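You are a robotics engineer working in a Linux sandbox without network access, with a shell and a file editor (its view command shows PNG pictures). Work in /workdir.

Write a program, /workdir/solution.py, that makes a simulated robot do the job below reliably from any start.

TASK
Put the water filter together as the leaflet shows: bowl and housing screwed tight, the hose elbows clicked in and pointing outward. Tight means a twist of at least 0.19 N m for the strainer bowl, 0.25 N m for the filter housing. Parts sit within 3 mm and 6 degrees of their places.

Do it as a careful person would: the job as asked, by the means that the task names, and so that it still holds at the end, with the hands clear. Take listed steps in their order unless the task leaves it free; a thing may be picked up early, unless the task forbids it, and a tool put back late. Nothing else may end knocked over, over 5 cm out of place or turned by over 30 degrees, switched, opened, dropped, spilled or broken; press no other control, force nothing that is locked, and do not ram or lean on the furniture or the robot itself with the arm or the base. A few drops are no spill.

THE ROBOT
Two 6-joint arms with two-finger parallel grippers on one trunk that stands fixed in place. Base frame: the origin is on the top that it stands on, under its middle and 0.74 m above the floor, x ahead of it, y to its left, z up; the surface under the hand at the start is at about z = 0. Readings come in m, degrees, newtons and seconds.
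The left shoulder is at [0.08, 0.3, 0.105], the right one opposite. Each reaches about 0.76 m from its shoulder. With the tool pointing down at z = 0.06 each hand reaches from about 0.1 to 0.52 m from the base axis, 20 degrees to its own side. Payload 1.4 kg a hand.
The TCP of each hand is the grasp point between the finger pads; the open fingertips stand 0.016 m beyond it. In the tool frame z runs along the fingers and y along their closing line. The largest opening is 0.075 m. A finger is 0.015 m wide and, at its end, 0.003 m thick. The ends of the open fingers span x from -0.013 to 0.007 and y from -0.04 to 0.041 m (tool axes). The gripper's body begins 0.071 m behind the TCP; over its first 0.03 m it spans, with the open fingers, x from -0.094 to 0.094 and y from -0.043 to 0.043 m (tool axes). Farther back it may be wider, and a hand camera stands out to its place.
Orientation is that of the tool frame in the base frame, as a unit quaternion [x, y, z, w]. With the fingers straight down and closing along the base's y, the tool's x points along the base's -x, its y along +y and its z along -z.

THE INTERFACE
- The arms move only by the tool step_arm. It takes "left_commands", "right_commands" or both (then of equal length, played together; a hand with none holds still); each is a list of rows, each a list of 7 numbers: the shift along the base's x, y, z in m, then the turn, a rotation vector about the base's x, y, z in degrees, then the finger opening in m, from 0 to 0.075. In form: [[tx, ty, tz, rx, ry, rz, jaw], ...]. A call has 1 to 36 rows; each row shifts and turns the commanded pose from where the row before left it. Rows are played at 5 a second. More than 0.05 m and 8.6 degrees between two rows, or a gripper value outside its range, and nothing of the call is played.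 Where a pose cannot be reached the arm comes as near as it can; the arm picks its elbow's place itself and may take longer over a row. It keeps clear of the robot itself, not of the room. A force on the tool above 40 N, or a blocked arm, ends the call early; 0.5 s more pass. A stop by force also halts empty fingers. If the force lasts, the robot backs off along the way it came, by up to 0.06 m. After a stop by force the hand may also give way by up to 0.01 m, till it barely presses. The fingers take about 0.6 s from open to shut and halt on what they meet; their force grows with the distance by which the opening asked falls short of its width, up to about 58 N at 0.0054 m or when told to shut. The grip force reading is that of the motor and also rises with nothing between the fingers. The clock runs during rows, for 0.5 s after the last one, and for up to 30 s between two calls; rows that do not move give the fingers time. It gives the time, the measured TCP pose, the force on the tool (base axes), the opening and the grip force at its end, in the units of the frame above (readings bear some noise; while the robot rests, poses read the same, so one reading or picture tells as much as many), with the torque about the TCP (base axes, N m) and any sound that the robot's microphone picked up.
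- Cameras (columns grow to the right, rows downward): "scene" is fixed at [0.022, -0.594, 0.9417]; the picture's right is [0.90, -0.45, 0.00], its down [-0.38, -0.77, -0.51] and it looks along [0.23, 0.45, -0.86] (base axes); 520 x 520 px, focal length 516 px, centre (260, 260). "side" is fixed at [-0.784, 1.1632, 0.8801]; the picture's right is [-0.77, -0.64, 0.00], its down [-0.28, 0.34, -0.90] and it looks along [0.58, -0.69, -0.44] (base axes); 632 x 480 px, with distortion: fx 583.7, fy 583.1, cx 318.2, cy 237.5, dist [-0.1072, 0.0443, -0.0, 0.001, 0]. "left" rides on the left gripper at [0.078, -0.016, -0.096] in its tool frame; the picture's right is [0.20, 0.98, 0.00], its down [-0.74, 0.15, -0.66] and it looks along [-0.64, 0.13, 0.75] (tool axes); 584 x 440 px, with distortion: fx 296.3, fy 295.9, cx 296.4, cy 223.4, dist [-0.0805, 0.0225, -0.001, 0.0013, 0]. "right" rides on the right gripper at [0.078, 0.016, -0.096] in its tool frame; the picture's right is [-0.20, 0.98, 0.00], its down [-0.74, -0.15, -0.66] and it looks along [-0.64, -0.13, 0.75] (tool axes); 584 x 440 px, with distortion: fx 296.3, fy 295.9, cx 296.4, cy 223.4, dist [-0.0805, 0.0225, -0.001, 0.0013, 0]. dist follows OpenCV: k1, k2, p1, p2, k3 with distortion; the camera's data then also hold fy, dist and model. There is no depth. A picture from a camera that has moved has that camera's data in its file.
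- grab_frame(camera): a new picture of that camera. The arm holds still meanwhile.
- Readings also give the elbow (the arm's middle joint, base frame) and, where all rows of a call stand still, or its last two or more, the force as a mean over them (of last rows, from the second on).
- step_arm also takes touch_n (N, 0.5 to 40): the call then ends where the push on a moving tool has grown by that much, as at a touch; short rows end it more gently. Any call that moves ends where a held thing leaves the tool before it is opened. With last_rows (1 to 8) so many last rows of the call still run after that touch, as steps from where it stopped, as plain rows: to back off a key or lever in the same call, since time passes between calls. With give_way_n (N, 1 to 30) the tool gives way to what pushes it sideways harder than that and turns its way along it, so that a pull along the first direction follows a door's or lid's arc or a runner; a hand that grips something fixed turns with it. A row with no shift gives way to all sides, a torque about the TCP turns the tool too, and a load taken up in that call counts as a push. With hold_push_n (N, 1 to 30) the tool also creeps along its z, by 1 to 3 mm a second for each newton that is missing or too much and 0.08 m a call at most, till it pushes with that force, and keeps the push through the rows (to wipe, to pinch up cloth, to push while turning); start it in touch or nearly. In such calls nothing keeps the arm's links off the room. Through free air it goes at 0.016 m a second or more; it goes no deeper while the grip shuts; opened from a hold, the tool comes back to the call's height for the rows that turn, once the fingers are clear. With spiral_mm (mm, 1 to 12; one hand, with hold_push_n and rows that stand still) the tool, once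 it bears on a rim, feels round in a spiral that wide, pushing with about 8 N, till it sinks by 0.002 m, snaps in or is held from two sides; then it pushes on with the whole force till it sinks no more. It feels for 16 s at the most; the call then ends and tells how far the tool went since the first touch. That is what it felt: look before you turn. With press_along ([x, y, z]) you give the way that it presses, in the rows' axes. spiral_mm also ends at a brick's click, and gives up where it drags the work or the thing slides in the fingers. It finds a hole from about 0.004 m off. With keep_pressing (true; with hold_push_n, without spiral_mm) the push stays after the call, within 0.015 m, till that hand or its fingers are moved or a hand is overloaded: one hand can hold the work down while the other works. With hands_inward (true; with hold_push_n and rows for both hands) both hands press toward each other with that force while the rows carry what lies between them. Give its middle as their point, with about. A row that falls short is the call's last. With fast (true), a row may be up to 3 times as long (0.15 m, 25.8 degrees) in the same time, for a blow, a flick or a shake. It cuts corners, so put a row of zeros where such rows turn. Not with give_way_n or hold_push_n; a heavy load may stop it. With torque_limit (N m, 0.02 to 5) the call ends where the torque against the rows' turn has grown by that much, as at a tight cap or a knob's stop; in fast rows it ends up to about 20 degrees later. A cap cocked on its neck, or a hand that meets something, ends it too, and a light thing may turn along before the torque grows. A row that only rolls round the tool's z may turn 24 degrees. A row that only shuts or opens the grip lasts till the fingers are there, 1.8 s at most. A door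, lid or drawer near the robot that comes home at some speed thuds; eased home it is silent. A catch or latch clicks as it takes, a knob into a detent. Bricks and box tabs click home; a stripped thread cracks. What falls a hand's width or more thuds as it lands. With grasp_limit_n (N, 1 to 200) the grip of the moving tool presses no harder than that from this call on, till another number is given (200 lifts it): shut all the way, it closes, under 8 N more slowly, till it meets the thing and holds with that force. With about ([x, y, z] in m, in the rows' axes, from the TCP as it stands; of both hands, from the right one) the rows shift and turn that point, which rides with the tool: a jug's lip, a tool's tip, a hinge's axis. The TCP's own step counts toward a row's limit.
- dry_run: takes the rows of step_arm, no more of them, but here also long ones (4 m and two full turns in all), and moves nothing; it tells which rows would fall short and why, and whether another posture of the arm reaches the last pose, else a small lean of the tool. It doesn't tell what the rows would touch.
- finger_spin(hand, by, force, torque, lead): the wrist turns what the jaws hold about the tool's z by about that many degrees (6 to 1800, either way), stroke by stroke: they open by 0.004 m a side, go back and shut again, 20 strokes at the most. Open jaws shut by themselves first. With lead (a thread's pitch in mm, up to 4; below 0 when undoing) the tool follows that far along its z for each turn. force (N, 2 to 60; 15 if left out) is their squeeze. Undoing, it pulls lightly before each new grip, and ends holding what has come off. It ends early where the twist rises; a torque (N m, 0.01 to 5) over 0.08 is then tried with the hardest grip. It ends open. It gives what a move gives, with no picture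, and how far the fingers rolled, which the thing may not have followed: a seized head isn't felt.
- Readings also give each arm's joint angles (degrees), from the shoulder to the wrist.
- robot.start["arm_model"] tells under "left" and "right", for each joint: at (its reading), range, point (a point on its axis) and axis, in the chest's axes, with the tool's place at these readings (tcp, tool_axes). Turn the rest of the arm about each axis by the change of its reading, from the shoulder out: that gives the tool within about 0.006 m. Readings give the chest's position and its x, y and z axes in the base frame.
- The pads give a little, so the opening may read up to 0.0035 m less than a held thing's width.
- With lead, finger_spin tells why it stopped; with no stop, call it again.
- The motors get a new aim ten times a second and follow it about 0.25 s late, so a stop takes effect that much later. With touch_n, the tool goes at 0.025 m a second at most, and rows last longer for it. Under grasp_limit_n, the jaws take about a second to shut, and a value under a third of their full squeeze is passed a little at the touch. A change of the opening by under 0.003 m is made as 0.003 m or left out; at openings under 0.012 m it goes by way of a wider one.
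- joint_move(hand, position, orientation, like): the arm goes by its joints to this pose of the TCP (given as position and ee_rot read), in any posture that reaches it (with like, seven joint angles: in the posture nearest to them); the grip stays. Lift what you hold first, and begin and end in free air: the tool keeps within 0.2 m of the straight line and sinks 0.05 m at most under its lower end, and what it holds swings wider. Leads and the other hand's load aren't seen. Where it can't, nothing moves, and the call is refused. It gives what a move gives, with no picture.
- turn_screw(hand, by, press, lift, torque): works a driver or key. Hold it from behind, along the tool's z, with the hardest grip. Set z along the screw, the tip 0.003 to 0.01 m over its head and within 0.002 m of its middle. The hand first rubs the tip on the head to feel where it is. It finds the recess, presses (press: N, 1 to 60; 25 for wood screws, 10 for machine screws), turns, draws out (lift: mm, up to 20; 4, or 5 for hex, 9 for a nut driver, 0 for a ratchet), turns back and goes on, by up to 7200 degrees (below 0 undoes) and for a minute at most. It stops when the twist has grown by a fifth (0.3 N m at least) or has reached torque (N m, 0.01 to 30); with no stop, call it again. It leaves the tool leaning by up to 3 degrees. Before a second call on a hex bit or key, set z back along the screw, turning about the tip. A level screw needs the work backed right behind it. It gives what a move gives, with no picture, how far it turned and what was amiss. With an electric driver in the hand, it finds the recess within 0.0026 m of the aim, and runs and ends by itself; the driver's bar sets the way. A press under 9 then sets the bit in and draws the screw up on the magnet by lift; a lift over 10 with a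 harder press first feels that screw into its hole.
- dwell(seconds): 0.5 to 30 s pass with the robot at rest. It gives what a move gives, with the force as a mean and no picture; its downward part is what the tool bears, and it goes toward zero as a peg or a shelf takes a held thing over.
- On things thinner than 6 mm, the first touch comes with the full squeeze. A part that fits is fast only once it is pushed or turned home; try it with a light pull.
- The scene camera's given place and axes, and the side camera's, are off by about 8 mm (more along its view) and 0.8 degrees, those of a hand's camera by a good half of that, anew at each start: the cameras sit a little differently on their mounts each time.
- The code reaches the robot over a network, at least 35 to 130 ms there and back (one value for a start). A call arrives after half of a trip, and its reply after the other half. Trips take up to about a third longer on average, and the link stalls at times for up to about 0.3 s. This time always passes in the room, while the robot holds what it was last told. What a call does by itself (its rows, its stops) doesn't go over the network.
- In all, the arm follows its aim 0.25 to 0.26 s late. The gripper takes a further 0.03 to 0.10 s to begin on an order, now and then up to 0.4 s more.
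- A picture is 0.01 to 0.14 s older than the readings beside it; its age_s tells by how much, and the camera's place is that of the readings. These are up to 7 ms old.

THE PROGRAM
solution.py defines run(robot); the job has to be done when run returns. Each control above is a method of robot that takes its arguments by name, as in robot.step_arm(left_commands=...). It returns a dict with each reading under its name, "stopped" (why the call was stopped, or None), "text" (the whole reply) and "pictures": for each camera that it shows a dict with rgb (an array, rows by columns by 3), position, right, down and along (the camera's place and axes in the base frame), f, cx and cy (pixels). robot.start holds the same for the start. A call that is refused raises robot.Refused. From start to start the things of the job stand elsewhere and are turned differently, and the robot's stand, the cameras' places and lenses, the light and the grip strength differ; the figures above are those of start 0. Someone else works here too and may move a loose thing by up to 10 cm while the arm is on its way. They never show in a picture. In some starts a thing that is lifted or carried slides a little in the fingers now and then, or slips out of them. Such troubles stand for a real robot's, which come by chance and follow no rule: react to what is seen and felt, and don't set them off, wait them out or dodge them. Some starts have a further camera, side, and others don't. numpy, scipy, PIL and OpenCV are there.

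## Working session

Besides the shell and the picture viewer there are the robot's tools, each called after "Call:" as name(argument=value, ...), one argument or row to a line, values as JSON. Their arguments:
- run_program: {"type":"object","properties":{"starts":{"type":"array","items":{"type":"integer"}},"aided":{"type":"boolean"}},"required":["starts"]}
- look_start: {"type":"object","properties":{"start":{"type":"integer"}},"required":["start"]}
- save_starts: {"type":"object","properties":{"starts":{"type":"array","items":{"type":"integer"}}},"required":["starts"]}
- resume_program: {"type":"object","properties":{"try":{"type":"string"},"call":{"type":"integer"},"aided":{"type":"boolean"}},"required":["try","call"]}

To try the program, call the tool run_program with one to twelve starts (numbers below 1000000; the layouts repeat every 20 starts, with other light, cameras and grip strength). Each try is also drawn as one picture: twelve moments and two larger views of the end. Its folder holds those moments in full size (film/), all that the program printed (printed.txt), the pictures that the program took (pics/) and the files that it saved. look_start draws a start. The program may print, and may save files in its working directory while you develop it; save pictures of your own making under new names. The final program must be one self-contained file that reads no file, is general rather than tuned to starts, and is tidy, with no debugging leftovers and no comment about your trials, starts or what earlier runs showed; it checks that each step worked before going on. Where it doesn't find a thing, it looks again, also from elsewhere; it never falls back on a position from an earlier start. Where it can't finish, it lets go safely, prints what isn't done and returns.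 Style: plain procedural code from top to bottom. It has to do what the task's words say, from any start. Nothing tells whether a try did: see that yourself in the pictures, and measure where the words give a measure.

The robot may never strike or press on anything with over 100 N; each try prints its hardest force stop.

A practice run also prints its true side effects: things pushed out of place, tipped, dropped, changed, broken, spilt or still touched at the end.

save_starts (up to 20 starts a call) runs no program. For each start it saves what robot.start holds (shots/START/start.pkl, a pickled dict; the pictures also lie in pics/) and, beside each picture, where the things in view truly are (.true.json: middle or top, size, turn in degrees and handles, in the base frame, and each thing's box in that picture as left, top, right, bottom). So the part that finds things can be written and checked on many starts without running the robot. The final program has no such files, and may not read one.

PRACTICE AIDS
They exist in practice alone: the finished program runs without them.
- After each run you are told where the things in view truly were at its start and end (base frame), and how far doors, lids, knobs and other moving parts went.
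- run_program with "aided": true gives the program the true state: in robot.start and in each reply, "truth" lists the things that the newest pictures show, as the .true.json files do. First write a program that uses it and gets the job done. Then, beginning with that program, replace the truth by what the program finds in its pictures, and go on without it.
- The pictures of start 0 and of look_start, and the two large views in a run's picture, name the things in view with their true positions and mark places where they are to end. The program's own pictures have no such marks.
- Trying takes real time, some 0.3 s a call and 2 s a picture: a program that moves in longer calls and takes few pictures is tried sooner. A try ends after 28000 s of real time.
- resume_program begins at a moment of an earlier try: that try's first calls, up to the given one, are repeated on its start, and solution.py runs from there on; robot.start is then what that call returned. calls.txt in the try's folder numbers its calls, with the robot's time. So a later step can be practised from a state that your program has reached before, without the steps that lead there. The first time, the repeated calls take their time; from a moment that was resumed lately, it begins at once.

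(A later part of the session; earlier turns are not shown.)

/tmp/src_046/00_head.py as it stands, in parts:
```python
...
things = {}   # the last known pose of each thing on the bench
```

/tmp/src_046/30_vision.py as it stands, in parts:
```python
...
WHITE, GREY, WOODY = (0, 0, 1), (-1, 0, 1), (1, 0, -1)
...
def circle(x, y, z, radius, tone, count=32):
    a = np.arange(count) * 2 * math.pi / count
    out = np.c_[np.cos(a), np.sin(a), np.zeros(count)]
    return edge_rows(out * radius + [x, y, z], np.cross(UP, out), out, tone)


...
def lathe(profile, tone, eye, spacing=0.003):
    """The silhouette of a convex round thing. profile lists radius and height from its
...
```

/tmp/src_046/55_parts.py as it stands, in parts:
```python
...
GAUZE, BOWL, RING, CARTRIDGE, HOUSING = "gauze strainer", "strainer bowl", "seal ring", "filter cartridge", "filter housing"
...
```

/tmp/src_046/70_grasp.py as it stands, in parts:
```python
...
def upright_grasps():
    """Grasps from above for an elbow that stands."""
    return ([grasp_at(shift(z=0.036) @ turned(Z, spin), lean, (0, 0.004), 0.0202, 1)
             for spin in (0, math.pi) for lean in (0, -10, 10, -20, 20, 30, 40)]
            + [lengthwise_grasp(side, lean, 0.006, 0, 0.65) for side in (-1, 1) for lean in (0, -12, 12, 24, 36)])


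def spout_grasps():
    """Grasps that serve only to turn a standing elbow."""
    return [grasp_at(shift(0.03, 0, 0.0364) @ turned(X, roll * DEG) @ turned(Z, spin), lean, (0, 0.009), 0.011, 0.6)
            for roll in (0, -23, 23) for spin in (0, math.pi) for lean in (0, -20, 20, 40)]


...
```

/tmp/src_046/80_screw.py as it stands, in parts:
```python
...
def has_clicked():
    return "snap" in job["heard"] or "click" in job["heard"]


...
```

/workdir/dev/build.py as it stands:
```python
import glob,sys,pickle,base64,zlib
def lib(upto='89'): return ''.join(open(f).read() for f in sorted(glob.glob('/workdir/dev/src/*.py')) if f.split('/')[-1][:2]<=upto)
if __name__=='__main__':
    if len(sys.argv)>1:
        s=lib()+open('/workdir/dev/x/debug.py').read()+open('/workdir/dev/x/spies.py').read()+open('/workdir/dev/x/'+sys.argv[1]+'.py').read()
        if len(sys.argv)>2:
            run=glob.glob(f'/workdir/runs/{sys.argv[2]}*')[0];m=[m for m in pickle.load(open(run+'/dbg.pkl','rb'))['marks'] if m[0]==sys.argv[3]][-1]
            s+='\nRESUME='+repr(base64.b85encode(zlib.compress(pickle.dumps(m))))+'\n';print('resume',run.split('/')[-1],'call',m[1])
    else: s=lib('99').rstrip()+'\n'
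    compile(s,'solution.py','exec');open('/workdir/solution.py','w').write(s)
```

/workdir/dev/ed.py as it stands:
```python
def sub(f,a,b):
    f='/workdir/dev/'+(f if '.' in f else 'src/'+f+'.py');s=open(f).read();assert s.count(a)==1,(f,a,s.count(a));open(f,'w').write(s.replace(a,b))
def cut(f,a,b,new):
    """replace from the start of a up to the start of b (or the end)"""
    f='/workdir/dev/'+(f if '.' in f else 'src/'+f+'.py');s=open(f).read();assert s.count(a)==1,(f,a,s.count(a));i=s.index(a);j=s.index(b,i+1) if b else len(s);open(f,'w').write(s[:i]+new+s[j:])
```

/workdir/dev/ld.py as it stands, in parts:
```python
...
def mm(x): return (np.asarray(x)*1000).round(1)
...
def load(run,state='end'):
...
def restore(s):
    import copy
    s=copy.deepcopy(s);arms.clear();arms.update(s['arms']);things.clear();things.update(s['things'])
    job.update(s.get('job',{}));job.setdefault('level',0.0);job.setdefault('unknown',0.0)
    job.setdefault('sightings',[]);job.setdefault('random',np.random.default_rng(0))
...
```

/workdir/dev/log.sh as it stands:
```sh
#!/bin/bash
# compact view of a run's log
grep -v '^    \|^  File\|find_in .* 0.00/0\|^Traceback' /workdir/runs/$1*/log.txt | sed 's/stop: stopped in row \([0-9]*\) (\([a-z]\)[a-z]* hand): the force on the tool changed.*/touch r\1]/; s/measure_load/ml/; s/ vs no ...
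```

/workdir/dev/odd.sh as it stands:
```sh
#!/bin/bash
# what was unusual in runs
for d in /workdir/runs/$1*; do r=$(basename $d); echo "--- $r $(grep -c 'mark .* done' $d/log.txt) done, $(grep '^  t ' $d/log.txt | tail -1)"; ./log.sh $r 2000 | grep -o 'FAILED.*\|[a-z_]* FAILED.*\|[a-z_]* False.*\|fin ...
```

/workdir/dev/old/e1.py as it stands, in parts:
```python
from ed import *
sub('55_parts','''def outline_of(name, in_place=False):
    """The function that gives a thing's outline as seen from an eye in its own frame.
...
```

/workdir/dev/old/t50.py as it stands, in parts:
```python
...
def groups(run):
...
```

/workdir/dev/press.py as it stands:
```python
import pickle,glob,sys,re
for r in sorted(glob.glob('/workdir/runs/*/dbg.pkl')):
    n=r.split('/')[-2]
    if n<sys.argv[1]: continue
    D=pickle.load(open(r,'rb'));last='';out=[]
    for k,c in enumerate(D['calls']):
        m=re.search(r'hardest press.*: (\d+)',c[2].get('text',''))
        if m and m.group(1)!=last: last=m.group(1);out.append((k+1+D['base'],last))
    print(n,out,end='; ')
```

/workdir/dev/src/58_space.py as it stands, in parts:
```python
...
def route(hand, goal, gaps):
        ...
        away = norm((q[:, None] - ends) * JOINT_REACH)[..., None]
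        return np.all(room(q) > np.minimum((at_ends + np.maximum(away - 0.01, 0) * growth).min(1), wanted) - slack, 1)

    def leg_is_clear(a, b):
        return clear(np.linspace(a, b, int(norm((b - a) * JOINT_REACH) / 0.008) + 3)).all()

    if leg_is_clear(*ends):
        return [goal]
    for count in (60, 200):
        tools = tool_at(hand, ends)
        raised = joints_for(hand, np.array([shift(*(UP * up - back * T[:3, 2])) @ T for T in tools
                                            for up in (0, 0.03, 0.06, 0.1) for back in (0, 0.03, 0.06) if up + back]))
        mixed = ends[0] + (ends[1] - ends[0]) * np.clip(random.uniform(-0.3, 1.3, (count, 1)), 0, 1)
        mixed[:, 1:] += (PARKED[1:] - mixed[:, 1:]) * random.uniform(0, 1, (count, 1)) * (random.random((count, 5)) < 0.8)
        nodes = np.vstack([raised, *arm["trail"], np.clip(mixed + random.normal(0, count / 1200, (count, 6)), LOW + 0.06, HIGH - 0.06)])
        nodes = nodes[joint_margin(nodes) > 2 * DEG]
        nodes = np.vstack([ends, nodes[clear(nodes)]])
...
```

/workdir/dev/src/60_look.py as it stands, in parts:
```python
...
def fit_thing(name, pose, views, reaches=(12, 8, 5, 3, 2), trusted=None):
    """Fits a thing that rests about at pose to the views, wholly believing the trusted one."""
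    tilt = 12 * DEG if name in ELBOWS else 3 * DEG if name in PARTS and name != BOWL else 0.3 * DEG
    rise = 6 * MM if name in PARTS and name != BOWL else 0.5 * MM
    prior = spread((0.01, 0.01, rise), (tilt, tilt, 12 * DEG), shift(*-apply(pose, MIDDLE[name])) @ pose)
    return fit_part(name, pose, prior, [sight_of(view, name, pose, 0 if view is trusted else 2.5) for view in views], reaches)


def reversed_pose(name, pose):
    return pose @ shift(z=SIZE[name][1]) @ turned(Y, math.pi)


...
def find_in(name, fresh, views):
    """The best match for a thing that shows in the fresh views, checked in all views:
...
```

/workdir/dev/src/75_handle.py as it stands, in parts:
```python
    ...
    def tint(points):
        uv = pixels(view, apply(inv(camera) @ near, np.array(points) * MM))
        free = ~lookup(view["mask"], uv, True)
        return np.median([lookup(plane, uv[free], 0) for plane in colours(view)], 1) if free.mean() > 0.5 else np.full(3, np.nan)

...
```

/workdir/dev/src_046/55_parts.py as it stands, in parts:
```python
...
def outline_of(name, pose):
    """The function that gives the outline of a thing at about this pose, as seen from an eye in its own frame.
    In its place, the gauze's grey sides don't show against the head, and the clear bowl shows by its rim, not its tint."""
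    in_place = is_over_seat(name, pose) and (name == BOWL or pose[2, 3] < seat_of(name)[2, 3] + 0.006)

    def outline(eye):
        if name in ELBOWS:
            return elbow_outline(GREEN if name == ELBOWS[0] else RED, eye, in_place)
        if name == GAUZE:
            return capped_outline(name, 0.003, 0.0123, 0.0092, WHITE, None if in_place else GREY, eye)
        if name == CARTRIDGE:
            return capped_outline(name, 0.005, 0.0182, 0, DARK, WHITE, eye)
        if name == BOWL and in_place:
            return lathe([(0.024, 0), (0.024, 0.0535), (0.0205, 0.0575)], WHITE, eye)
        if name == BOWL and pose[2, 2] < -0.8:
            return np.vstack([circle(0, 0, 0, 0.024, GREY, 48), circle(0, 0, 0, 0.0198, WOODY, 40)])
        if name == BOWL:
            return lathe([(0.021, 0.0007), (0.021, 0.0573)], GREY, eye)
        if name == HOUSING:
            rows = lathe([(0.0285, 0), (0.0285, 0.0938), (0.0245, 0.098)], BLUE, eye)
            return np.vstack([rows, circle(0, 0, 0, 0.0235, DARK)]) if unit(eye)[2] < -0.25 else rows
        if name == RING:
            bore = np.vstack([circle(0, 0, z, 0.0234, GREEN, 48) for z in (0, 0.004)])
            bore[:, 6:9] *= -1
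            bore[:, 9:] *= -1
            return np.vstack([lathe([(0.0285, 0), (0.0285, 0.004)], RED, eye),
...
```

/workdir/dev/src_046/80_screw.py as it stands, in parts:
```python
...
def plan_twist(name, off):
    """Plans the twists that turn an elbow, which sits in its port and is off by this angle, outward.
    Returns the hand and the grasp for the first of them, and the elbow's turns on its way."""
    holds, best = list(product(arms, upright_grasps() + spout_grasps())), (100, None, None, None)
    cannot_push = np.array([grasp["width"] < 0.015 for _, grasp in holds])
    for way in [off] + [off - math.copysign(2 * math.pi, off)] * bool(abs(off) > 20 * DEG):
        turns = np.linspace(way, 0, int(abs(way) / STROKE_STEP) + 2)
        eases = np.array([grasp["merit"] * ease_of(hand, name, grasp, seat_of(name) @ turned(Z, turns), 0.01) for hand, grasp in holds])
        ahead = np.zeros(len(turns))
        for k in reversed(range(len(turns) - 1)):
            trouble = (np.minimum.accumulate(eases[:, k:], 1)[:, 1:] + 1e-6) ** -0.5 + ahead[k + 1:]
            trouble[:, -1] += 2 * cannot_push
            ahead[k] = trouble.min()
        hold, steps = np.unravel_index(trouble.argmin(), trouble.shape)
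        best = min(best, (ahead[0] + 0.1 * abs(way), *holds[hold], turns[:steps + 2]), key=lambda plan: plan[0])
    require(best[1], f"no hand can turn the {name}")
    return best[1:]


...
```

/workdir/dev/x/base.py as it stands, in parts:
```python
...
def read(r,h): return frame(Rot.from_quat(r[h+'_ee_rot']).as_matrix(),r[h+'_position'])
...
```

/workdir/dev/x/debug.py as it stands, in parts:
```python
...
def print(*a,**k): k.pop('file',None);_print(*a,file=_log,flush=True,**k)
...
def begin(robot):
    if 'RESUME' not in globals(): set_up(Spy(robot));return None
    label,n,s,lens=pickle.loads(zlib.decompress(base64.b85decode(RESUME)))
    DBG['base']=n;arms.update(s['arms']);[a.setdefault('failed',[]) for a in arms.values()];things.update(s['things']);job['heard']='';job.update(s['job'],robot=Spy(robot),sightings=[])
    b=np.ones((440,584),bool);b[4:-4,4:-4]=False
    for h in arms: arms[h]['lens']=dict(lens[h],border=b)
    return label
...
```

```bash
cd /workdir/dev; python3 - <<'E'
from ed import *
sub('55_parts','''        if name == BOWL:
            return lathe([(0.021, 0.0007), (0.021, 0.0573)], GREY, eye)''','''        if name == BOWL:
            return circle(0, 0, 0.055, 0.0205, GREY, 64) if pose[2, 2] > 0.8 else lathe([(0.021, 0.0007), (0.021, 0.0573)], GREY, eye)''')
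sub('55_parts','''In its place, the gauze's grey sides don't show against the head, and the clear bowl shows by its rim, not its tint."""''','''In its place, the gauze's grey sides don't show against the head. The clear bowl shows by its tint only
    where it lies; where it stands, by its rim or its end."""''')
E
cat > t72.py <<'E'
from ld import *
D,V=load('047_start58');ks=[61,62,63,64,67,68,69,70,71,72]
for a,b in zip(ks[::2],ks[1::2]):
    restore(V[73]['state']);P=things.pop(BOWL)
    s,p,c=find_in(BOWL,[V[a],V[b]],[V[a],V[b]]);print(round(s,2),mm(p[:3,3]-P[:3,3]),p[2,2].round(2),c,[round(fit_thing(BOWL,Q,[V[a],V[b]])[0],2) for Q in (P,reversed_pose(BOWL,P))])
E
python3 t72.py; sed -n 1,200p t69.py
```

```text
0.91 [-4.2  0.2  0.1] 1.0 2 [0.91, 0.57]
0.94 [-1.2  0.5  0.2] 1.0 2 [0.92, 0.54]
0.95 [-3.   0.   0.2] 1.0 2 [0.95, 0.59]
0.89 [-2.   1.1  0.1] 1.0 2 [0.88, 0.51]
0.88 [-2.7  0.7  0.2] 1.0 2 [0.88, 0.55]
from ld import *
D,V=load('047_start43');restore(V[117]['state']);name=ELBOWS[1];p=plan_for(name);hand=p['hand']
take_readings(D['calls'][785][2]);a=arms[hand];a.update(load=name,grasp=p['grasp']);a['in hand']=centred(inv(tool_now(hand))@things[name],p['grasp'])
take_readings(D['calls'][786][2]);a['aim']=a['q'];goal=joints_for(hand,tool_for(hand,at_height(p['there'],entry_height(name))))
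print(dg(a['q']),dg(goal),dg(joint_margin(goal)),dg(arms['right']['q']),mm(clearance(hand,np.array([a['q'],goal]),a['gap'],obstacles(hand),load_points(hand))))
import time
for i in range(6): t=time.time();r=route(hand,goal,[a['gap']]);print(r and len(r),round(time.time()-t,1))
```

```bash
cd /workdir/dev; sed -i 's/\[785\]/[782]/; s/\[786\]/[783]/' t69.py; sed -i "s/job.update(s.get('job',{}));/job.update(s.get('job',{}));[a.setdefault('trail',[]) for a in arms.values()];/" ld.py; sed -i "s/\[a.setdefault('failed',\[\]) for a in arms.values()\]/[(a.setdefault('failed',[]),a.setdefault('trail',[])) for a in arms.values()]/" x/debug.py; python3 t69.py; ./log.sh 047_start43 | tail -42
```

```text
[ 83.4  20.3  20.2 -13.2 -14.3  22.8] [-57.9  11.8  15.2 -29.8  52.9  93.1] 22.1 [-29.4 -20.2  12.8  -8.5  -0.1  -0.2] [20. 13.]
None 8.5
3 6.0
3 6.7
3 7.8
4 5.9
3 6.2
== mark green elbow on call 690 view 107
 find_on_head green elbow [-0.1 0.1 0.8] [ 0.1 -0.3 115.6]
 plan_twist left 115.6..0.0 w48 lean -0.0
 close_on True gap 47.2 force 44.2
 push True 5
 find_on_head green elbow [ 0.1 -0. -0.2] [-0.3 -0.2 -3.8]
 plan_twist left -3.8..0.0 w20 lean -0.0
 close_on True gap 19.6 force 45.3
 push True 1
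 find_on_head green elbow [-0.1 0.1 -0.3] [-0.4 0.7 -3.5]
 plan_twist left -3.5..0.0 w20 lean -0.0
 close_on True gap 19.6 force 43.0
 push True 1
 find_on_head green elbow [-0.1 0.1 -0.7] [-0. 0.8 -3.3]
== mark green elbow done call 772 view 115
 t 1768.4 cpu 104
 plan_for orange elbow left merit 0.62 lean -58 w48
 settle 3.9mm 0 calls
 close_on True gap 47.6 force 22.3
 go FAILED after 0
 [ 788 touch r9]
 set_aside done
== mark orange elbow aside call 792 view 118
 plan_for orange elbow left merit 0.49 lean -58 w48
 close_on True gap 47.2 force 21.5
 ml True [121, 122] [ 0.8 0.9 -1.6] [ 0.3 -0. 0.2]
 ml True [123, 124] [ 0.6 1.4 -1.1] [ 0.5 -0. 0.2]
 sink [][ 0.1 0.1 15.9]
 [ 838 stop: stopped in row 3 (left hand): it sank and bears again, or is held from two sides; the comm ]
 sink ['spiral_mm'][-0. 0.9 0.6]
 bring_down True at [-0. 0.9 0.6]
== mark orange elbow on call 842 view 125
 find_on_head orange elbow [-0.6 -0.1 1.6] [ 0.1 -1.2 -168.3]
 plan_twist left -168.3..-127.7 w11 lean -23.0
 close_on True gap 10.4 force 41.7
 find_on_head orange elbow [0.1 0.1 1.2] [ 0.1 -0.3 -127. ]
 plan_twist left -127.0..0.0 w48 lean -0.0
 close_on True gap 47.0 force 44.6
 push True 5
 find_on_head orange elbow [ 0.1 0.1 -0.1] [-0.4 -0.3 0.1]
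== mark orange elbow done call 891 view 131
 t 2028.9 cpu 133
```

```bash
cd /workdir/dev; python3 - <<'E'
import glob,re
for f in sorted(glob.glob('/workdir/runs/0[34]*/log.txt')):
    L=open(f).read().split('\n')
    for i,l in enumerate(L):
        m=re.search(r'plan_twist (\w+) (\S+)\.\.(-?0\.0) w(\d+) lean (\S+)',l)
        if m:
            n=[x for x in L[i+1:i+9] if 'find_on_head' in x][:1];p=[x.strip() for x in L[i+1:i+6] if 'push' in x][:1]
            if n:
                r=re.findall(r'-?\d+\.\d*',n[0])
                if r and (abs(float(m.group(2)))<12 or abs(float(r[-1]))>2): print(f.split('/')[-2],m.groups(),p,r[2],r[-1])
E
```

```text
038_start54 ('left', '-5.8', '0.0', '48', '-12.0') ['push True 4'] -0.3 -0.1
043_start26 ('right', '10.5', '0.0', '20', '10.0') ['push True 4'] -0. -0.4
047_start43 ('left', '115.6', '0.0', '48', '-0.0') ['push True 5'] -0.2 -3.8
047_start43 ('left', '-3.8', '0.0', '20', '-0.0') ['push True 1'] -0.3 -3.5
047_start43 ('left', '-3.5', '0.0', '20', '-0.0') ['push True 1'] -0.7 -3.3
```

```bash
cd /workdir/dev; python3 - <<'E'
from ed import *
sub('58_space','for count in (60, 200):','for count in (60, 200, 200):')
sub('80_screw','''    Returns the hand and the grasp for the first of them, and the elbow's turns on its way."""
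    holds, best = list(product(arms, upright_grasps() + spout_grasps())), (100, None, None, None)
    cannot_push = np.array([grasp["width"] < 0.015 for _, grasp in holds])
''','''    Returns the hand and the grasp for the first of them, and the elbow's turns on its way.
    Once it has clicked it turns stiffly, and fingers on its round body may slip."""
    grasps = [dict(grasp, merit=0.05) if has_clicked() and 0.015 < grasp["width"] < 0.03 else grasp
              for grasp in upright_grasps() + spout_grasps()]
    holds, best = list(product(arms, grasps)), (100, None, None, None)
    cannot_push = np.array([grasp["width"] < 0.015 for _, grasp in holds])
''')
E
python3 build.py full; cat x/full.py
```

```text
_set_on=set_on
def set_on(name):
    r=_set_on(name);mark(name+(' on' if r else ' aside'));return r
_pick=pick
def pick(name,plan,views):
    r=_pick(name,plan,views)
    return r
def body(robot):
    at=begin(robot)
    if at is None: survey();mark('survey');print('  found',len(things),'t',clock());at='survey'
    todo=list(PARTS)
    if at!='survey':
        name,_,how=at.rpartition(' ');todo=todo[todo.index(name)+(how=='done'):]
        if how=='on' and make_fast(name): mark(name+' done');todo.pop(0)
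    for name in todo[:globals().get('STEPS',9)]:
        for elbow in ELBOWS if name in (GAUZE, CARTRIDGE) else (): move_out(elbow)
        install(name);mark(name+' done');print('  t',clock(),'cpu',round(time.process_time()))
    for hand in arms: park(hand)
run=guarded(body)
```

Call:
run_program(
  starts=[137,61,62,64,66,68,70,75],
  aided=true,
)

```text
start 137: the program ran to its end; ended at 2039 s after 875 calls; force stops 0; side effects: none; picture: runs/050_start137/film.png
truly, at the start (base frame, m): gauze strainer middle [0.352, 0.362, 0.02], turned -178.0 degrees; seal ring middle [0.244, -0.38, 0.02], turned 123.0 degrees; filter cartridge middle [0.23, -0.157, 0.04], turned 15.0 degrees; strainer bowl middle [0.218, -0.061, 0.024], turned 34.0 degrees; filter housing middle [0.384, -0.511, 0.029], turned 82.0 degrees; hose elbow middle [0.23, 0.06, 0.008], turned 125.0 degrees; hose elbow middle [0.194, 0.175, 0.008], turned -129.0 degrees; elbow block middle [0.425, 0.19, 0.013], turned -90.0 degrees; seal rest middle [0.244, -0.38, 0.009], turned -57.0 degrees; filter leaflet middle [0.579, 0.025, 0.133], turned -92.0 degrees
truly, at the end (base frame, m): gauze strainer middle [0.35, -0.052, 0.074], turned 115.0 degrees; seal ring middle [0.35, -0.145, 0.044], turned 101.0 degrees; filter cartridge middle [0.349, -0.145, 0.098], turned -9.0 degrees; strainer bowl middle [0.35, -0.052, 0.071], turned 146.0 degrees; filter housing middle [0.35, -0.145, 0.095], turned -152.0 degrees; hose elbow middle [0.35, 0.038, 0.047], turned -89.0 degrees; hose elbow middle [0.35, -0.238, 0.047], turned -90.0 degrees; seal rest middle [0.244, -0.38, 0.009], turned -57.0 degrees; elbow block middle [0.425, 0.19, 0.013], turned -90.0 degrees

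start 61: the program ran to its end; ended at 1866 s after 803 calls; force stops 0; side effects: none; picture: runs/050_start61/film.png
truly, at the start (base frame, m): gauze strainer middle [0.453, 0.143, 0.02], turned -48.0 degrees; seal ring middle [0.232, -0.177, 0.02], turned 81.0 degrees; filter cartridge middle [0.44, 0.035, 0.04], turned 135.0 degrees; strainer bowl middle [0.332, 0.453, 0.024], turned -121.0 degrees; filter housing middle [0.439, -0.262, 0.029], turned -119.0 degrees; hose elbow middle [0.232, 0.034, 0.008], turned 174.0 degrees; hose elbow middle [0.261, 0.267, 0.008], turned 7.0 degrees; elbow block middle [0.425, 0.29, 0.013], turned -90.0 degrees; seal rest middle [0.232, -0.177, 0.009], turned -99.0 degrees; filter leaflet middle [0.662, 0.006, 0.133], turned -94.0 degrees
truly, at the end (base frame, m): gauze strainer middle [0.35, 0.047, 0.074], turned -67.0 degrees; seal ring middle [0.35, -0.045, 0.044], turned -118.0 degrees; filter cartridge middle [0.351, -0.045, 0.098], turned 140.0 degrees; strainer bowl middle [0.35, 0.048, 0.071], turned -160.0 degrees; filter housing middle [0.35, -0.045, 0.095], turned 159.0 degrees; hose elbow middle [0.35, 0.138, 0.047], turned -89.0 degrees; hose elbow middle [0.35, -0.138, 0.047], turned -90.0 degrees; seal rest middle [0.232, -0.178, 0.009], turned -99.0 degrees; elbow block middle [0.425, 0.29, 0.013], turned -90.0 degrees

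start 62: the program ran to its end; ended at 1957 s after 773 calls; force stops 0; side effects: none; picture: runs/050_start62/film.png
truly, at the start (base frame, m): gauze strainer middle [0.252, 0.112, 0.02], turned 139.0 degrees; seal ring middle [0.37, -0.483, 0.02], turned 67.0 degrees; filter cartridge middle [0.099, -0.475, 0.04], turned -65.0 degrees; strainer bowl middle [0.258, -0.024, 0.024], turned -175.0 degrees; filter housing middle [0.244, -0.363, 0.029], turned 64.0 degrees; hose elbow middle [0.289, 0.18, 0.008], turned -31.0 degrees; hose elbow middle [0.345, -0.021, 0.013], turned 173.0 degrees; seal rest middle [0.37, -0.483, 0.009], turned -113.0 degrees; elbow block middle [0.425, 0.09, 0.013], turned -90.0 degrees; filter leaflet middle [0.64, -0.145, 0.133], turned -79.0 degrees
truly, at the end (base frame, m): gauze strainer middle [0.351, -0.152, 0.074], turned 96.0 degrees; seal ring middle [0.35, -0.245, 0.044], turned 123.0 degrees; filter cartridge middle [0.349, -0.244, 0.098], turned 63.0 degrees; strainer bowl middle [0.35, -0.152, 0.071], turned 128.0 degrees; filter housing middle [0.35, -0.245, 0.095], turned -128.0 degrees; hose elbow middle [0.35, -0.062, 0.047], turned -90.0 degrees; hose elbow middle [0.35, -0.338, 0.047], turned -90.0 degrees; seal rest middle [0.37, -0.483, 0.009], turned -113.0 degrees; elbow block middle [0.425, 0.09, 0.013], turned -90.0 degrees

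start 64: the program ran to its end; ended at 2011 s after 863 calls; force stops 0; side effects: none; picture: runs/050_start64/film.png
truly, at the start (base frame, m): gauze strainer middle [0.509, 0.27, 0.02], turned 45.0 degrees; seal ring middle [0.167, -0.253, 0.02], turned 75.0 degrees; filter cartridge middle [0.169, -0.136, 0.04], turned -54.0 degrees; strainer bowl middle [0.198, 0.335, 0.024], turned -7.0 degrees; filter housing middle [0.442, -0.176, 0.029], turned -16.0 degrees; hose elbow middle [0.427, -0.036, 0.008], turned 111.0 degrees; hose elbow middle [0.155, 0.181, 0.008], turned 152.0 degrees; elbow block middle [0.375, 0.24, 0.013], turned -90.0 degrees; filter leaflet middle [0.619, -0.156, 0.133], turned -88.0 degrees; seal rest middle [0.167, -0.253, 0.009], turned -105.0 degrees
truly, at the end (base frame, m): gauze strainer middle [0.299, -0.002, 0.074], turned -4.0 degrees; seal ring middle [0.3, -0.094, 0.044], turned -134.0 degrees; filter cartridge middle [0.3, -0.096, 0.098], turned -72.0 degrees; strainer bowl middle [0.3, -0.002, 0.071], turned 130.0 degrees; filter housing middle [0.3, -0.095, 0.095], turned 170.0 degrees; hose elbow middle [0.3, 0.088, 0.047], turned -90.0 degrees; hose elbow middle [0.3, -0.188, 0.047], turned -89.0 degrees; seal rest middle [0.167, -0.253, 0.009], turned -105.0 degrees; elbow block middle [0.375, 0.24, 0.013], turned -90.0 degrees

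start 66: the program ran to its end; ended at 2023 s after 815 calls; force stops 0; side effects: none; picture: runs/050_start66/film.png
truly, at the start (base frame, m): gauze strainer middle [0.364, 0.333, 0.02], turned -1.0 degrees; seal ring middle [0.261, -0.311, 0.02], turned 127.0 degrees; filter cartridge middle [0.145, -0.226, 0.04], turned -65.0 degrees; strainer bowl middle [0.171, 0.324, 0.024], turned 1.0 degrees; filter housing middle [0.49, -0.316, 0.029], turned -69.0 degrees; hose elbow middle [0.475, 0.136, 0.008], turned -16.0 degrees; hose elbow middle [0.323, 0.209, 0.008], turned 38.0 degrees; elbow block middle [0.425, 0.29, 0.013], turned -90.0 degrees; seal rest middle [0.261, -0.311, 0.009], turned -53.0 degrees; filter leaflet middle [0.651, 0.055, 0.133], turned -88.0 degrees
truly, at the end (base frame, m): gauze strainer middle [0.349, 0.048, 0.074], turned -56.0 degrees; seal ring middle [0.35, -0.045, 0.044], turned 121.0 degrees; filter cartridge middle [0.351, -0.045, 0.098], turned 95.0 degrees; strainer bowl middle [0.35, 0.048, 0.071], turned 162.0 degrees; filter housing middle [0.35, -0.045, 0.095], turned -151.0 degrees; hose elbow middle [0.35, 0.138, 0.047], turned -90.0 degrees; hose elbow middle [0.35, -0.138, 0.047], turned -89.0 degrees; seal rest middle [0.261, -0.311, 0.009], turned -53.0 degrees; elbow block middle [0.425, 0.29, 0.013], turned -90.0 degrees

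start 68: the program ran to its end; ended at 1938 s after 815 calls; force stops 0; side effects: none; picture: runs/050_start68/film.png
truly, at the start (base frame, m): gauze strainer middle [0.46, -0.017, 0.02], turned -41.0 degrees; seal ring middle [0.247, -0.222, 0.02], turned 104.0 degrees; filter cartridge middle [0.482, -0.091, 0.04], turned 165.0 degrees; strainer bowl middle [0.379, 0.461, 0.024], turned 56.0 degrees; filter housing middle [0.451, -0.28, 0.029], turned 105.0 degrees; hose elbow middle [0.266, 0.175, 0.013], turned 131.0 degrees; hose elbow middle [0.26, 0.373, 0.031], turned 24.0 degrees; elbow block middle [0.297, 0.325, 0.013], turned -76.0 degrees; seal rest middle [0.247, -0.222, 0.009], turned -76.0 degrees; filter leaflet middle [0.639, -0.009, 0.133], turned -91.0 degrees
truly, at the end (base frame, m): gauze strainer middle [0.35, 0.099, 0.074], turned -34.0 degrees; seal ring middle [0.35, 0.005, 0.044], turned 123.0 degrees; filter cartridge middle [0.35, 0.005, 0.098], turned -175.0 degrees; strainer bowl middle [0.35, 0.098, 0.071], turned -172.0 degrees; filter housing middle [0.35, 0.005, 0.095], turned -136.0 degrees; hose elbow middle [0.35, 0.188, 0.047], turned -90.0 degrees; hose elbow middle [0.35, -0.088, 0.047], turned -90.0 degrees; elbow block middle [0.297, 0.325, 0.013], turned -76.0 degrees; seal rest middle [0.247, -0.222, 0.009], turned -76.0 degrees

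start 70: the program ran to its end; ended at 1747 s after 724 calls; force stops 0; side effects: none; picture: runs/050_start70/film.png
truly, at the start (base frame, m): gauze strainer middle [0.501, 0.365, 0.02], turned -176.0 degrees; seal ring middle [0.268, -0.236, 0.02], turned 95.0 degrees; filter cartridge middle [0.21, -0.106, 0.04], turned -75.0 degrees; strainer bowl middle [0.146, 0.146, 0.024], turned 158.0 degrees; filter housing middle [0.412, -0.172, 0.029], turned 135.0 degrees; hose elbow middle [0.303, 0.312, 0.008], turned -66.0 degrees; hose elbow middle [0.465, 0.136, 0.008], turned 105.0 degrees; elbow block middle [0.375, 0.29, 0.013], turned -90.0 degrees; seal rest middle [0.268, -0.236, 0.009], turned -85.0 degrees; filter leaflet middle [0.623, 0.012, 0.133], turned -91.0 degrees
truly, at the end (base frame, m): gauze strainer middle [0.3, 0.047, 0.074], turned 141.0 degrees; seal ring middle [0.3, -0.045, 0.044], turned 61.0 degrees; filter cartridge middle [0.3, -0.044, 0.098], turned -84.0 degrees; strainer bowl middle [0.3, 0.048, 0.071], turned -6.0 degrees; filter housing middle [0.3, -0.045, 0.095], turned -152.0 degrees; hose elbow middle [0.3, 0.138, 0.047], turned -91.0 degrees; hose elbow middle [0.3, -0.138, 0.047], turned -89.0 degrees; seal rest middle [0.268, -0.236, 0.009], turned -85.0 degrees; elbow block middle [0.375, 0.29, 0.013], turned -90.0 degrees

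start 75: the program ran to its end; ended at 1987 s after 848 calls; force stops 0; side effects: none; picture: runs/050_start75/film.png
truly, at the start (base frame, m): gauze strainer middle [0.465, 0.238, 0.02], turned 22.0 degrees; seal ring middle [0.322, -0.211, 0.02], turned 78.0 degrees; filter cartridge middle [0.218, -0.206, 0.04], turned 5.0 degrees; strainer bowl middle [0.306, 0.46, 0.024], turned -9.0 degrees; filter housing middle [0.481, 0.024, 0.029], turned 66.0 degrees; hose elbow middle [0.424, 0.135, 0.008], turned 39.0 degrees; hose elbow middle [0.238, 0.328, 0.008], turned -65.0 degrees; elbow block middle [0.425, 0.39, 0.013], turned -90.0 degrees; seal rest middle [0.322, -0.211, 0.009], turned -102.0 degrees; filter leaflet middle [0.671, 0.123, 0.133], turned -91.0 degrees
truly, at the end (base frame, m): gauze strainer middle [0.35, 0.148, 0.074], turned 3.0 degrees; seal ring middle [0.349, 0.055, 0.044], turned 140.0 degrees; filter cartridge middle [0.351, 0.055, 0.098], turned 58.0 degrees; strainer bowl middle [0.35, 0.148, 0.071], turned -174.0 degrees; filter housing middle [0.35, 0.055, 0.095], turned -152.0 degrees; hose elbow middle [0.35, 0.238, 0.047], turned -90.0 degrees; hose elbow middle [0.35, -0.038, 0.047], turned -89.0 degrees; elbow block middle [0.425, 0.39, 0.013], turned -90.0 degrees; seal rest middle [0.322, -0.211, 0.009], turned -102.0 degrees
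```

```bash
cd /workdir/dev; python3 build.py; cp /workdir/solution.py final_050.py; ./odd.sh 050; python3 press.py 050
```

```text
--- 050_start137 7 done,   t 2035.1 cpu 126
the held thing left the tool; the commanded pose is now the ]|pick FAILED|sink ['spiral_mm'][-3.4 0.6 1.2]|

--- 050_start61 7 done,   t 1858.5 cpu 99
sink ['spiral_mm'][ 1.1 -1.5 7.5]|

--- 050_start62 7 done,   t 1952.8 cpu 116
find_in gauze 0.45/2|find_in gauze 0.71/2|search_for gauze [161.4 81.1 16.7]|sink ['spiral_mm'][-1.8 1.1 1.2]|

--- 050_start64 7 done,   t 2004.2 cpu 141
the held thing left the tool; the commanded pose is now the ]|pick FAILED|

--- 050_start66 7 done,   t 2017.8 cpu 123
find_in cartridge 0.75/3|find_in cartridge 0.79/3|sink ['spiral_mm'][-2.1 5.3 -1.1]|sink ['spiral_mm'][-0.9 -0.6 0.8]|

--- 050_start68 7 done,   t 1933.0 cpu 108
sink ['spiral_mm'][-0.1 -1. 7.3]|sink ['spiral_mm'][-1.2 1.1 7.1]|sink ['spiral_mm'][-1.6 -0.9 0.9]|

--- 050_start70 7 done,   t 1739.8 cpu 103
sink ['spiral_mm'][-0.3 -3.3 7.7]|

--- 050_start75 7 done,   t 1978.6 cpu 129
 None |(row 2: the arm would meet the robot's body; short by 0.006 m and 0.0 |pick FAILED|sink ['spiral_mm'][-1.9 -1.9 0.7]|

050_start137 []; 050_start61 []; 050_start62 []; 050_start64 []; 050_start66 []; 050_start68 []; 050_start70 []; 050_start75 []; 
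```

```bash
cd /workdir/dev; ./log.sh 050_start75 330; ./log.sh 050_start137 | grep -B4 -A8 "held thing"; ./log.sh 050_start64 | grep -B4 -A8 "held thing"; ./log.sh 050_start66 | grep -B8 -A8 "5.3 -1.1"
```

```text
== mark survey call 84 view 31
 found 11 t 309.0
 plan_for gauze left merit 0.92 lean -12 w26
 close_on True gap 24.9 force 7.5
 ml True [34, 35] [ 0.5 -0. 1. ] [ 0.5 0. -0. ]
 ml True [36, 37] [0.6 0.1 0.7] [ 0.5 0.1 -0. ]
 sink [][-0.5 -0.9 0.8]
 bring_down True at [-0.5 -0.9 0.8]
== mark gauze on call 130 view 38
 find_on_head gauze [-0.2 0.6 -0.2] [ 0.5 -0.1 -0. ]
== mark gauze done call 135 view 40
 t 399.0 cpu 36
 find_open_end [(40, -0.0), (41, 0.0), (42, 0.0), (43, 1.8), (44, 0.2), (45, 0.0), (46, 2.6)]
 plan_for bowl left merit 0.52 lean -79 w48
 close_on True gap 47.1 force 30.7
 ml True [48, 49, 50] [ 1.3 -0.4 2.2] [-0.4 0.4 0. ]
 ml True [51, 52, 53] [ 1. -0.7 2.5] [-0.5 0.3 0. ]
 ml True [54, 55, 56] [ 0.5 -0.9 2.8] [-0.6 1.2 -0. ]
 sink [][-0.2 -1.6 7.7]
 bring_down True at [-0.2 -1.6 7.7]
== mark bowl on call 198 view 57
 find_on_head bowl [0.2 0.2 7.9] [-0.1 -0.3 -0. ]
 plan_strokes left 26 lean 8.0
 150:-0.04 150:0.03 150:0.01 150:0.03 150:0.03 150:0.02 150:0.00 30:-0.14 24:0.26 24:0.27 24:0.39 24:0.42 24:0.41 24:0.44 find_on_head bowl [-0.6 -0.1 0.1] [ 0.3 0.4 44.9]
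== mark bowl done call 302 view 61
 t 785.1 cpu 44
 plan_for seal ring right merit 0.90 lean -15 w5
 close_on True gap 5.4 force 10.9
 ml True [64, 65] [-0.4 0.1 -0.6] [-0.3 -0.1 0. ]
 ml True [66, 67] [-0.2 0.3 -0.3] [-0.3 -0.1 0. ]
 [ 347 touch r2]
 bring_down True at [ 0.6 -0.2 18.6]
== mark seal ring on call 358 view 68
 find_on_head seal ring [-0.4 -0.6 -0.6] [-0.2 -0.3 0. ]
== mark seal ring done call 363 view 70
 t 880.1 cpu 47
 plan_for cartridge right merit 0.84 lean -24 w38
 close_on True gap 36.3 force 14.9
 ml True [73, 74] [-1.1 -0.7 1.1] [-0.5 -0.9 0. ]
 [ 388 touch r4]
 sink [][-0.7 1. 0.9]
 bring_down True at [-0.7 1. 0.9]
== mark cartridge on call 398 view 75
 find_on_head cartridge [ 0.1 -0. -0.7] [-0.5 -0. -0. ]
== mark cartridge done call 404 view 77
 t 964.0 cpu 55
 find_open_end [(77, -0.0), (78, 0.0), (79, 3.0), (80, 3.0)]
 plan_for housing left merit 0.68 lean 50 w57
 close_on True gap 55.5 force 42.2
 ml True [82, 83] [-1.4 -0.3 -0. ] [-0.8 0.8 0. ]
 ml True [84, 85] [-1.7 -0.7 0.2] [-1. 0.8 0. ]
 ml True [86, 87] [-2. -0.7 0.1] [-0.3 1.6 0. ]
 sink [][-0.4 0.1 6.5]
 bring_down True at [-0.4 0.1 6.5]
== mark housing on call 459 view 88
 find_on_head housing [-0.3 -0.6 7. ] [-0.9 1. -0. ]
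 plan_strokes left 12 lean 16.0
 66:-0.01 66:-0.01 66:0.01 66:0.04 66:0.02 66:0.03 66:0.06 66:-0.03 66:0.03 66:0.00 0:-0.12 24:0.00 66:0.02 66:0.05 66:0.04 66:0.03 66:0.06 66:0.05 66:0.11 24:0.26 24:0.29 24:0.29 24:0.32 24:0.32 24:0.28 24:0.38 24:0.25 24:0.50 find_on_head housing [-0.4 -1.3 -0.7] [-1.2 0.3 -0. ]
== mark housing done call 612 view 92
 t 1428.8 cpu 64
 plan_for green elbow left merit 0.24 lean 90 w29 RELAY to [0.26 0.08 0.01] z[-0.9 0.5 0. ]
 close_on True gap 31.2 force 24.7
 [ 632 touch r9]
 plan_for green elbow left merit 0.67 lean 50 w48
 [ 647 stop: None ["left hand out of reach, approached as far as the arm can: row 2 (row 2: the arm would meet the robot's body; short by 0.006 m and 0.0 degrees)"] ]
 pick FAILED
 plan_for green elbow left merit 0.52 lean 58 w48
 close_on True gap 47.4 force 25.3
 ml True [101, 102] [ 0.2 0.4 -1.5] [ 0.2 -0.4 0. ]
 ml True [103, 104] [ 0.3 0.1 -1.6] [ 0.2 -0.5 0.1]
 sink [][-0.1 0. 10.5]
 bring_down True at [-0.1 0. 10.5]
== mark green elbow on call 698 view 105
 find_on_head green elbow [0.1 0. 0.6] [ -0.4 0.3 108.3]
 plan_twist left 108.3..0.0 w20 lean -20.0
 close_on True gap 19.5 force 52.6
 push True 5
 find_on_head green elbow [-0.3 0. -0.1] [-0.3 0.3 0.3]
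== mark green elbow done call 732 view 109
 t 1690.8 cpu 95
 plan_for orange elbow left merit 0.52 lean 90 w20 RELAY to [0.25 0.28 0.01] z[-0.5 -0.9 0. ]
 close_on True gap 19.8 force 25.7
 [ 748 touch r9]
 plan_for orange elbow right merit 0.70 lean 50 w48
 close_on True gap 47.1 force 25.8
 ml True [115, 116] [-0.2 0.4 0.8] [0. 0.1 0. ]
 sink [][-1.2 0.1 15.8]
 sink ['spiral_mm'][-1.9 -1.9 0.7]
 bring_down True at [-1.9 -1.9 0.7]
== mark orange elbow on call 791 view 117
 find_on_head orange elbow [-0.1 -0. 1.3] [ -0. 0.4 -142.4]
 plan_twist right -142.4..-65.3 w11 lean -23.0
 close_on True gap 10.5 force 52.8
 find_on_head orange elbow [-0.1 0.2 0.9] [ 0.2 -0. -65.1]
 plan_twist right -65.1..0.0 w48 lean -0.0
 close_on True gap 46.8 force 52.9
 push True 4
 find_on_head orange elbow [ 0.1 0.1 -0.5] [-0.1 -0.2 0.7]
== mark orange elbow done call 846 view 123
 t 1978.6 cpu 129
 t 431.3 cpu 42
 find_open_end [(44, -0.0), (45, -0.0), (46, 3.0), (47, 1.8)]
 plan_for bowl left merit 0.54 lean -79 w48
 close_on True gap 46.7 force 30.2
 [ 160 stop: stopped in row 7 (left hand): the held thing left the tool; the commanded pose is now the ]
 pick FAILED
 find_open_end [(51, 0.0), (52, -0.0), (53, 0.4), (54, 1.9), (55, 0.8), (56, 0.8)]
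 plan_for bowl left merit 0.53 lean 68 w48 RELAY to [ 0.22 -0.1 0.02] z[-0.5 0.9 0. ]
 close_on True gap 46.7 force 30.9
 [ 196 touch r9]
 plan_for bowl left merit 0.77 lean 42 w48
 close_on True gap 46.7 force 30.4
 ml True [61, 62, 63] [-6.1 0.9 3.4] [ 0.3 3.2 -0. ]
 close_on True gap 56.5 force 41.6
 [ 440 touch r10]
 plan_for housing right merit 0.75 lean -48 w57
 close_on True gap 55.5 force 41.7
 [ 461 stop: stopped in row 6 (right hand): the held thing left the tool; the commanded pose is now the ]
 pick FAILED
 find_open_end [(92, 0.0), (93, 0.0), (94, 3.0), (95, 3.0)]
 plan_for housing right merit 0.72 lean 50 w57
 close_on True gap 55.8 force 41.9
 ml True [97, 98] [-1.5 1.4 -0.5] [ 0.8 0.2 -0. ]
 ml True [99, 100] [-1.6 1.3 -0.5] [ 0.7 0.1 -0. ]
 ml True [101, 102] [-2.4 2.3 -0. ] [1.4 1.1 0. ]
 ml True [103, 104] [-2.8 2.5 -1.4] [1.4 0.8 0. ]
 find_on_head seal ring [-0.4 -0.2 -0.6] [ 0.3 -0.2 -0. ]
== mark seal ring done call 369 view 82
 t 1000.4 cpu 62
 plan_for cartridge left merit 0.76 lean 42 w38
 close_on True gap 36.0 force 15.4
 ml True [85, 86] [-1.1 -1.1 3.3] [-0.7 0.8 0. ]
 ml True [87, 88] [-0.8 -1. 3.4] [-0.8 0.7 0. ]
 sink [][-1.3 0.6 3.6]
 sink ['spiral_mm'][-2.1 5.3 -1.1]
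 bring_down True at [-2.1 5.3 -1.1]
== mark cartridge on call 418 view 89
 find_on_head cartridge [ 1. 0.6 -0.3] [ 0.1 -0.2 -0. ]
== mark cartridge done call 424 view 91
 t 1122.8 cpu 70
 find_open_end [(91, -0.0), (92, 0.0), (93, 3.0), (94, 3.0)]
 plan_for housing right merit 0.62 lean -79 w57
 close_on True gap 55.8 force 41.7
 ml True [96, 97] [-0.4 -0.7 -0.4] [-0.5 -0. 0. ]
```

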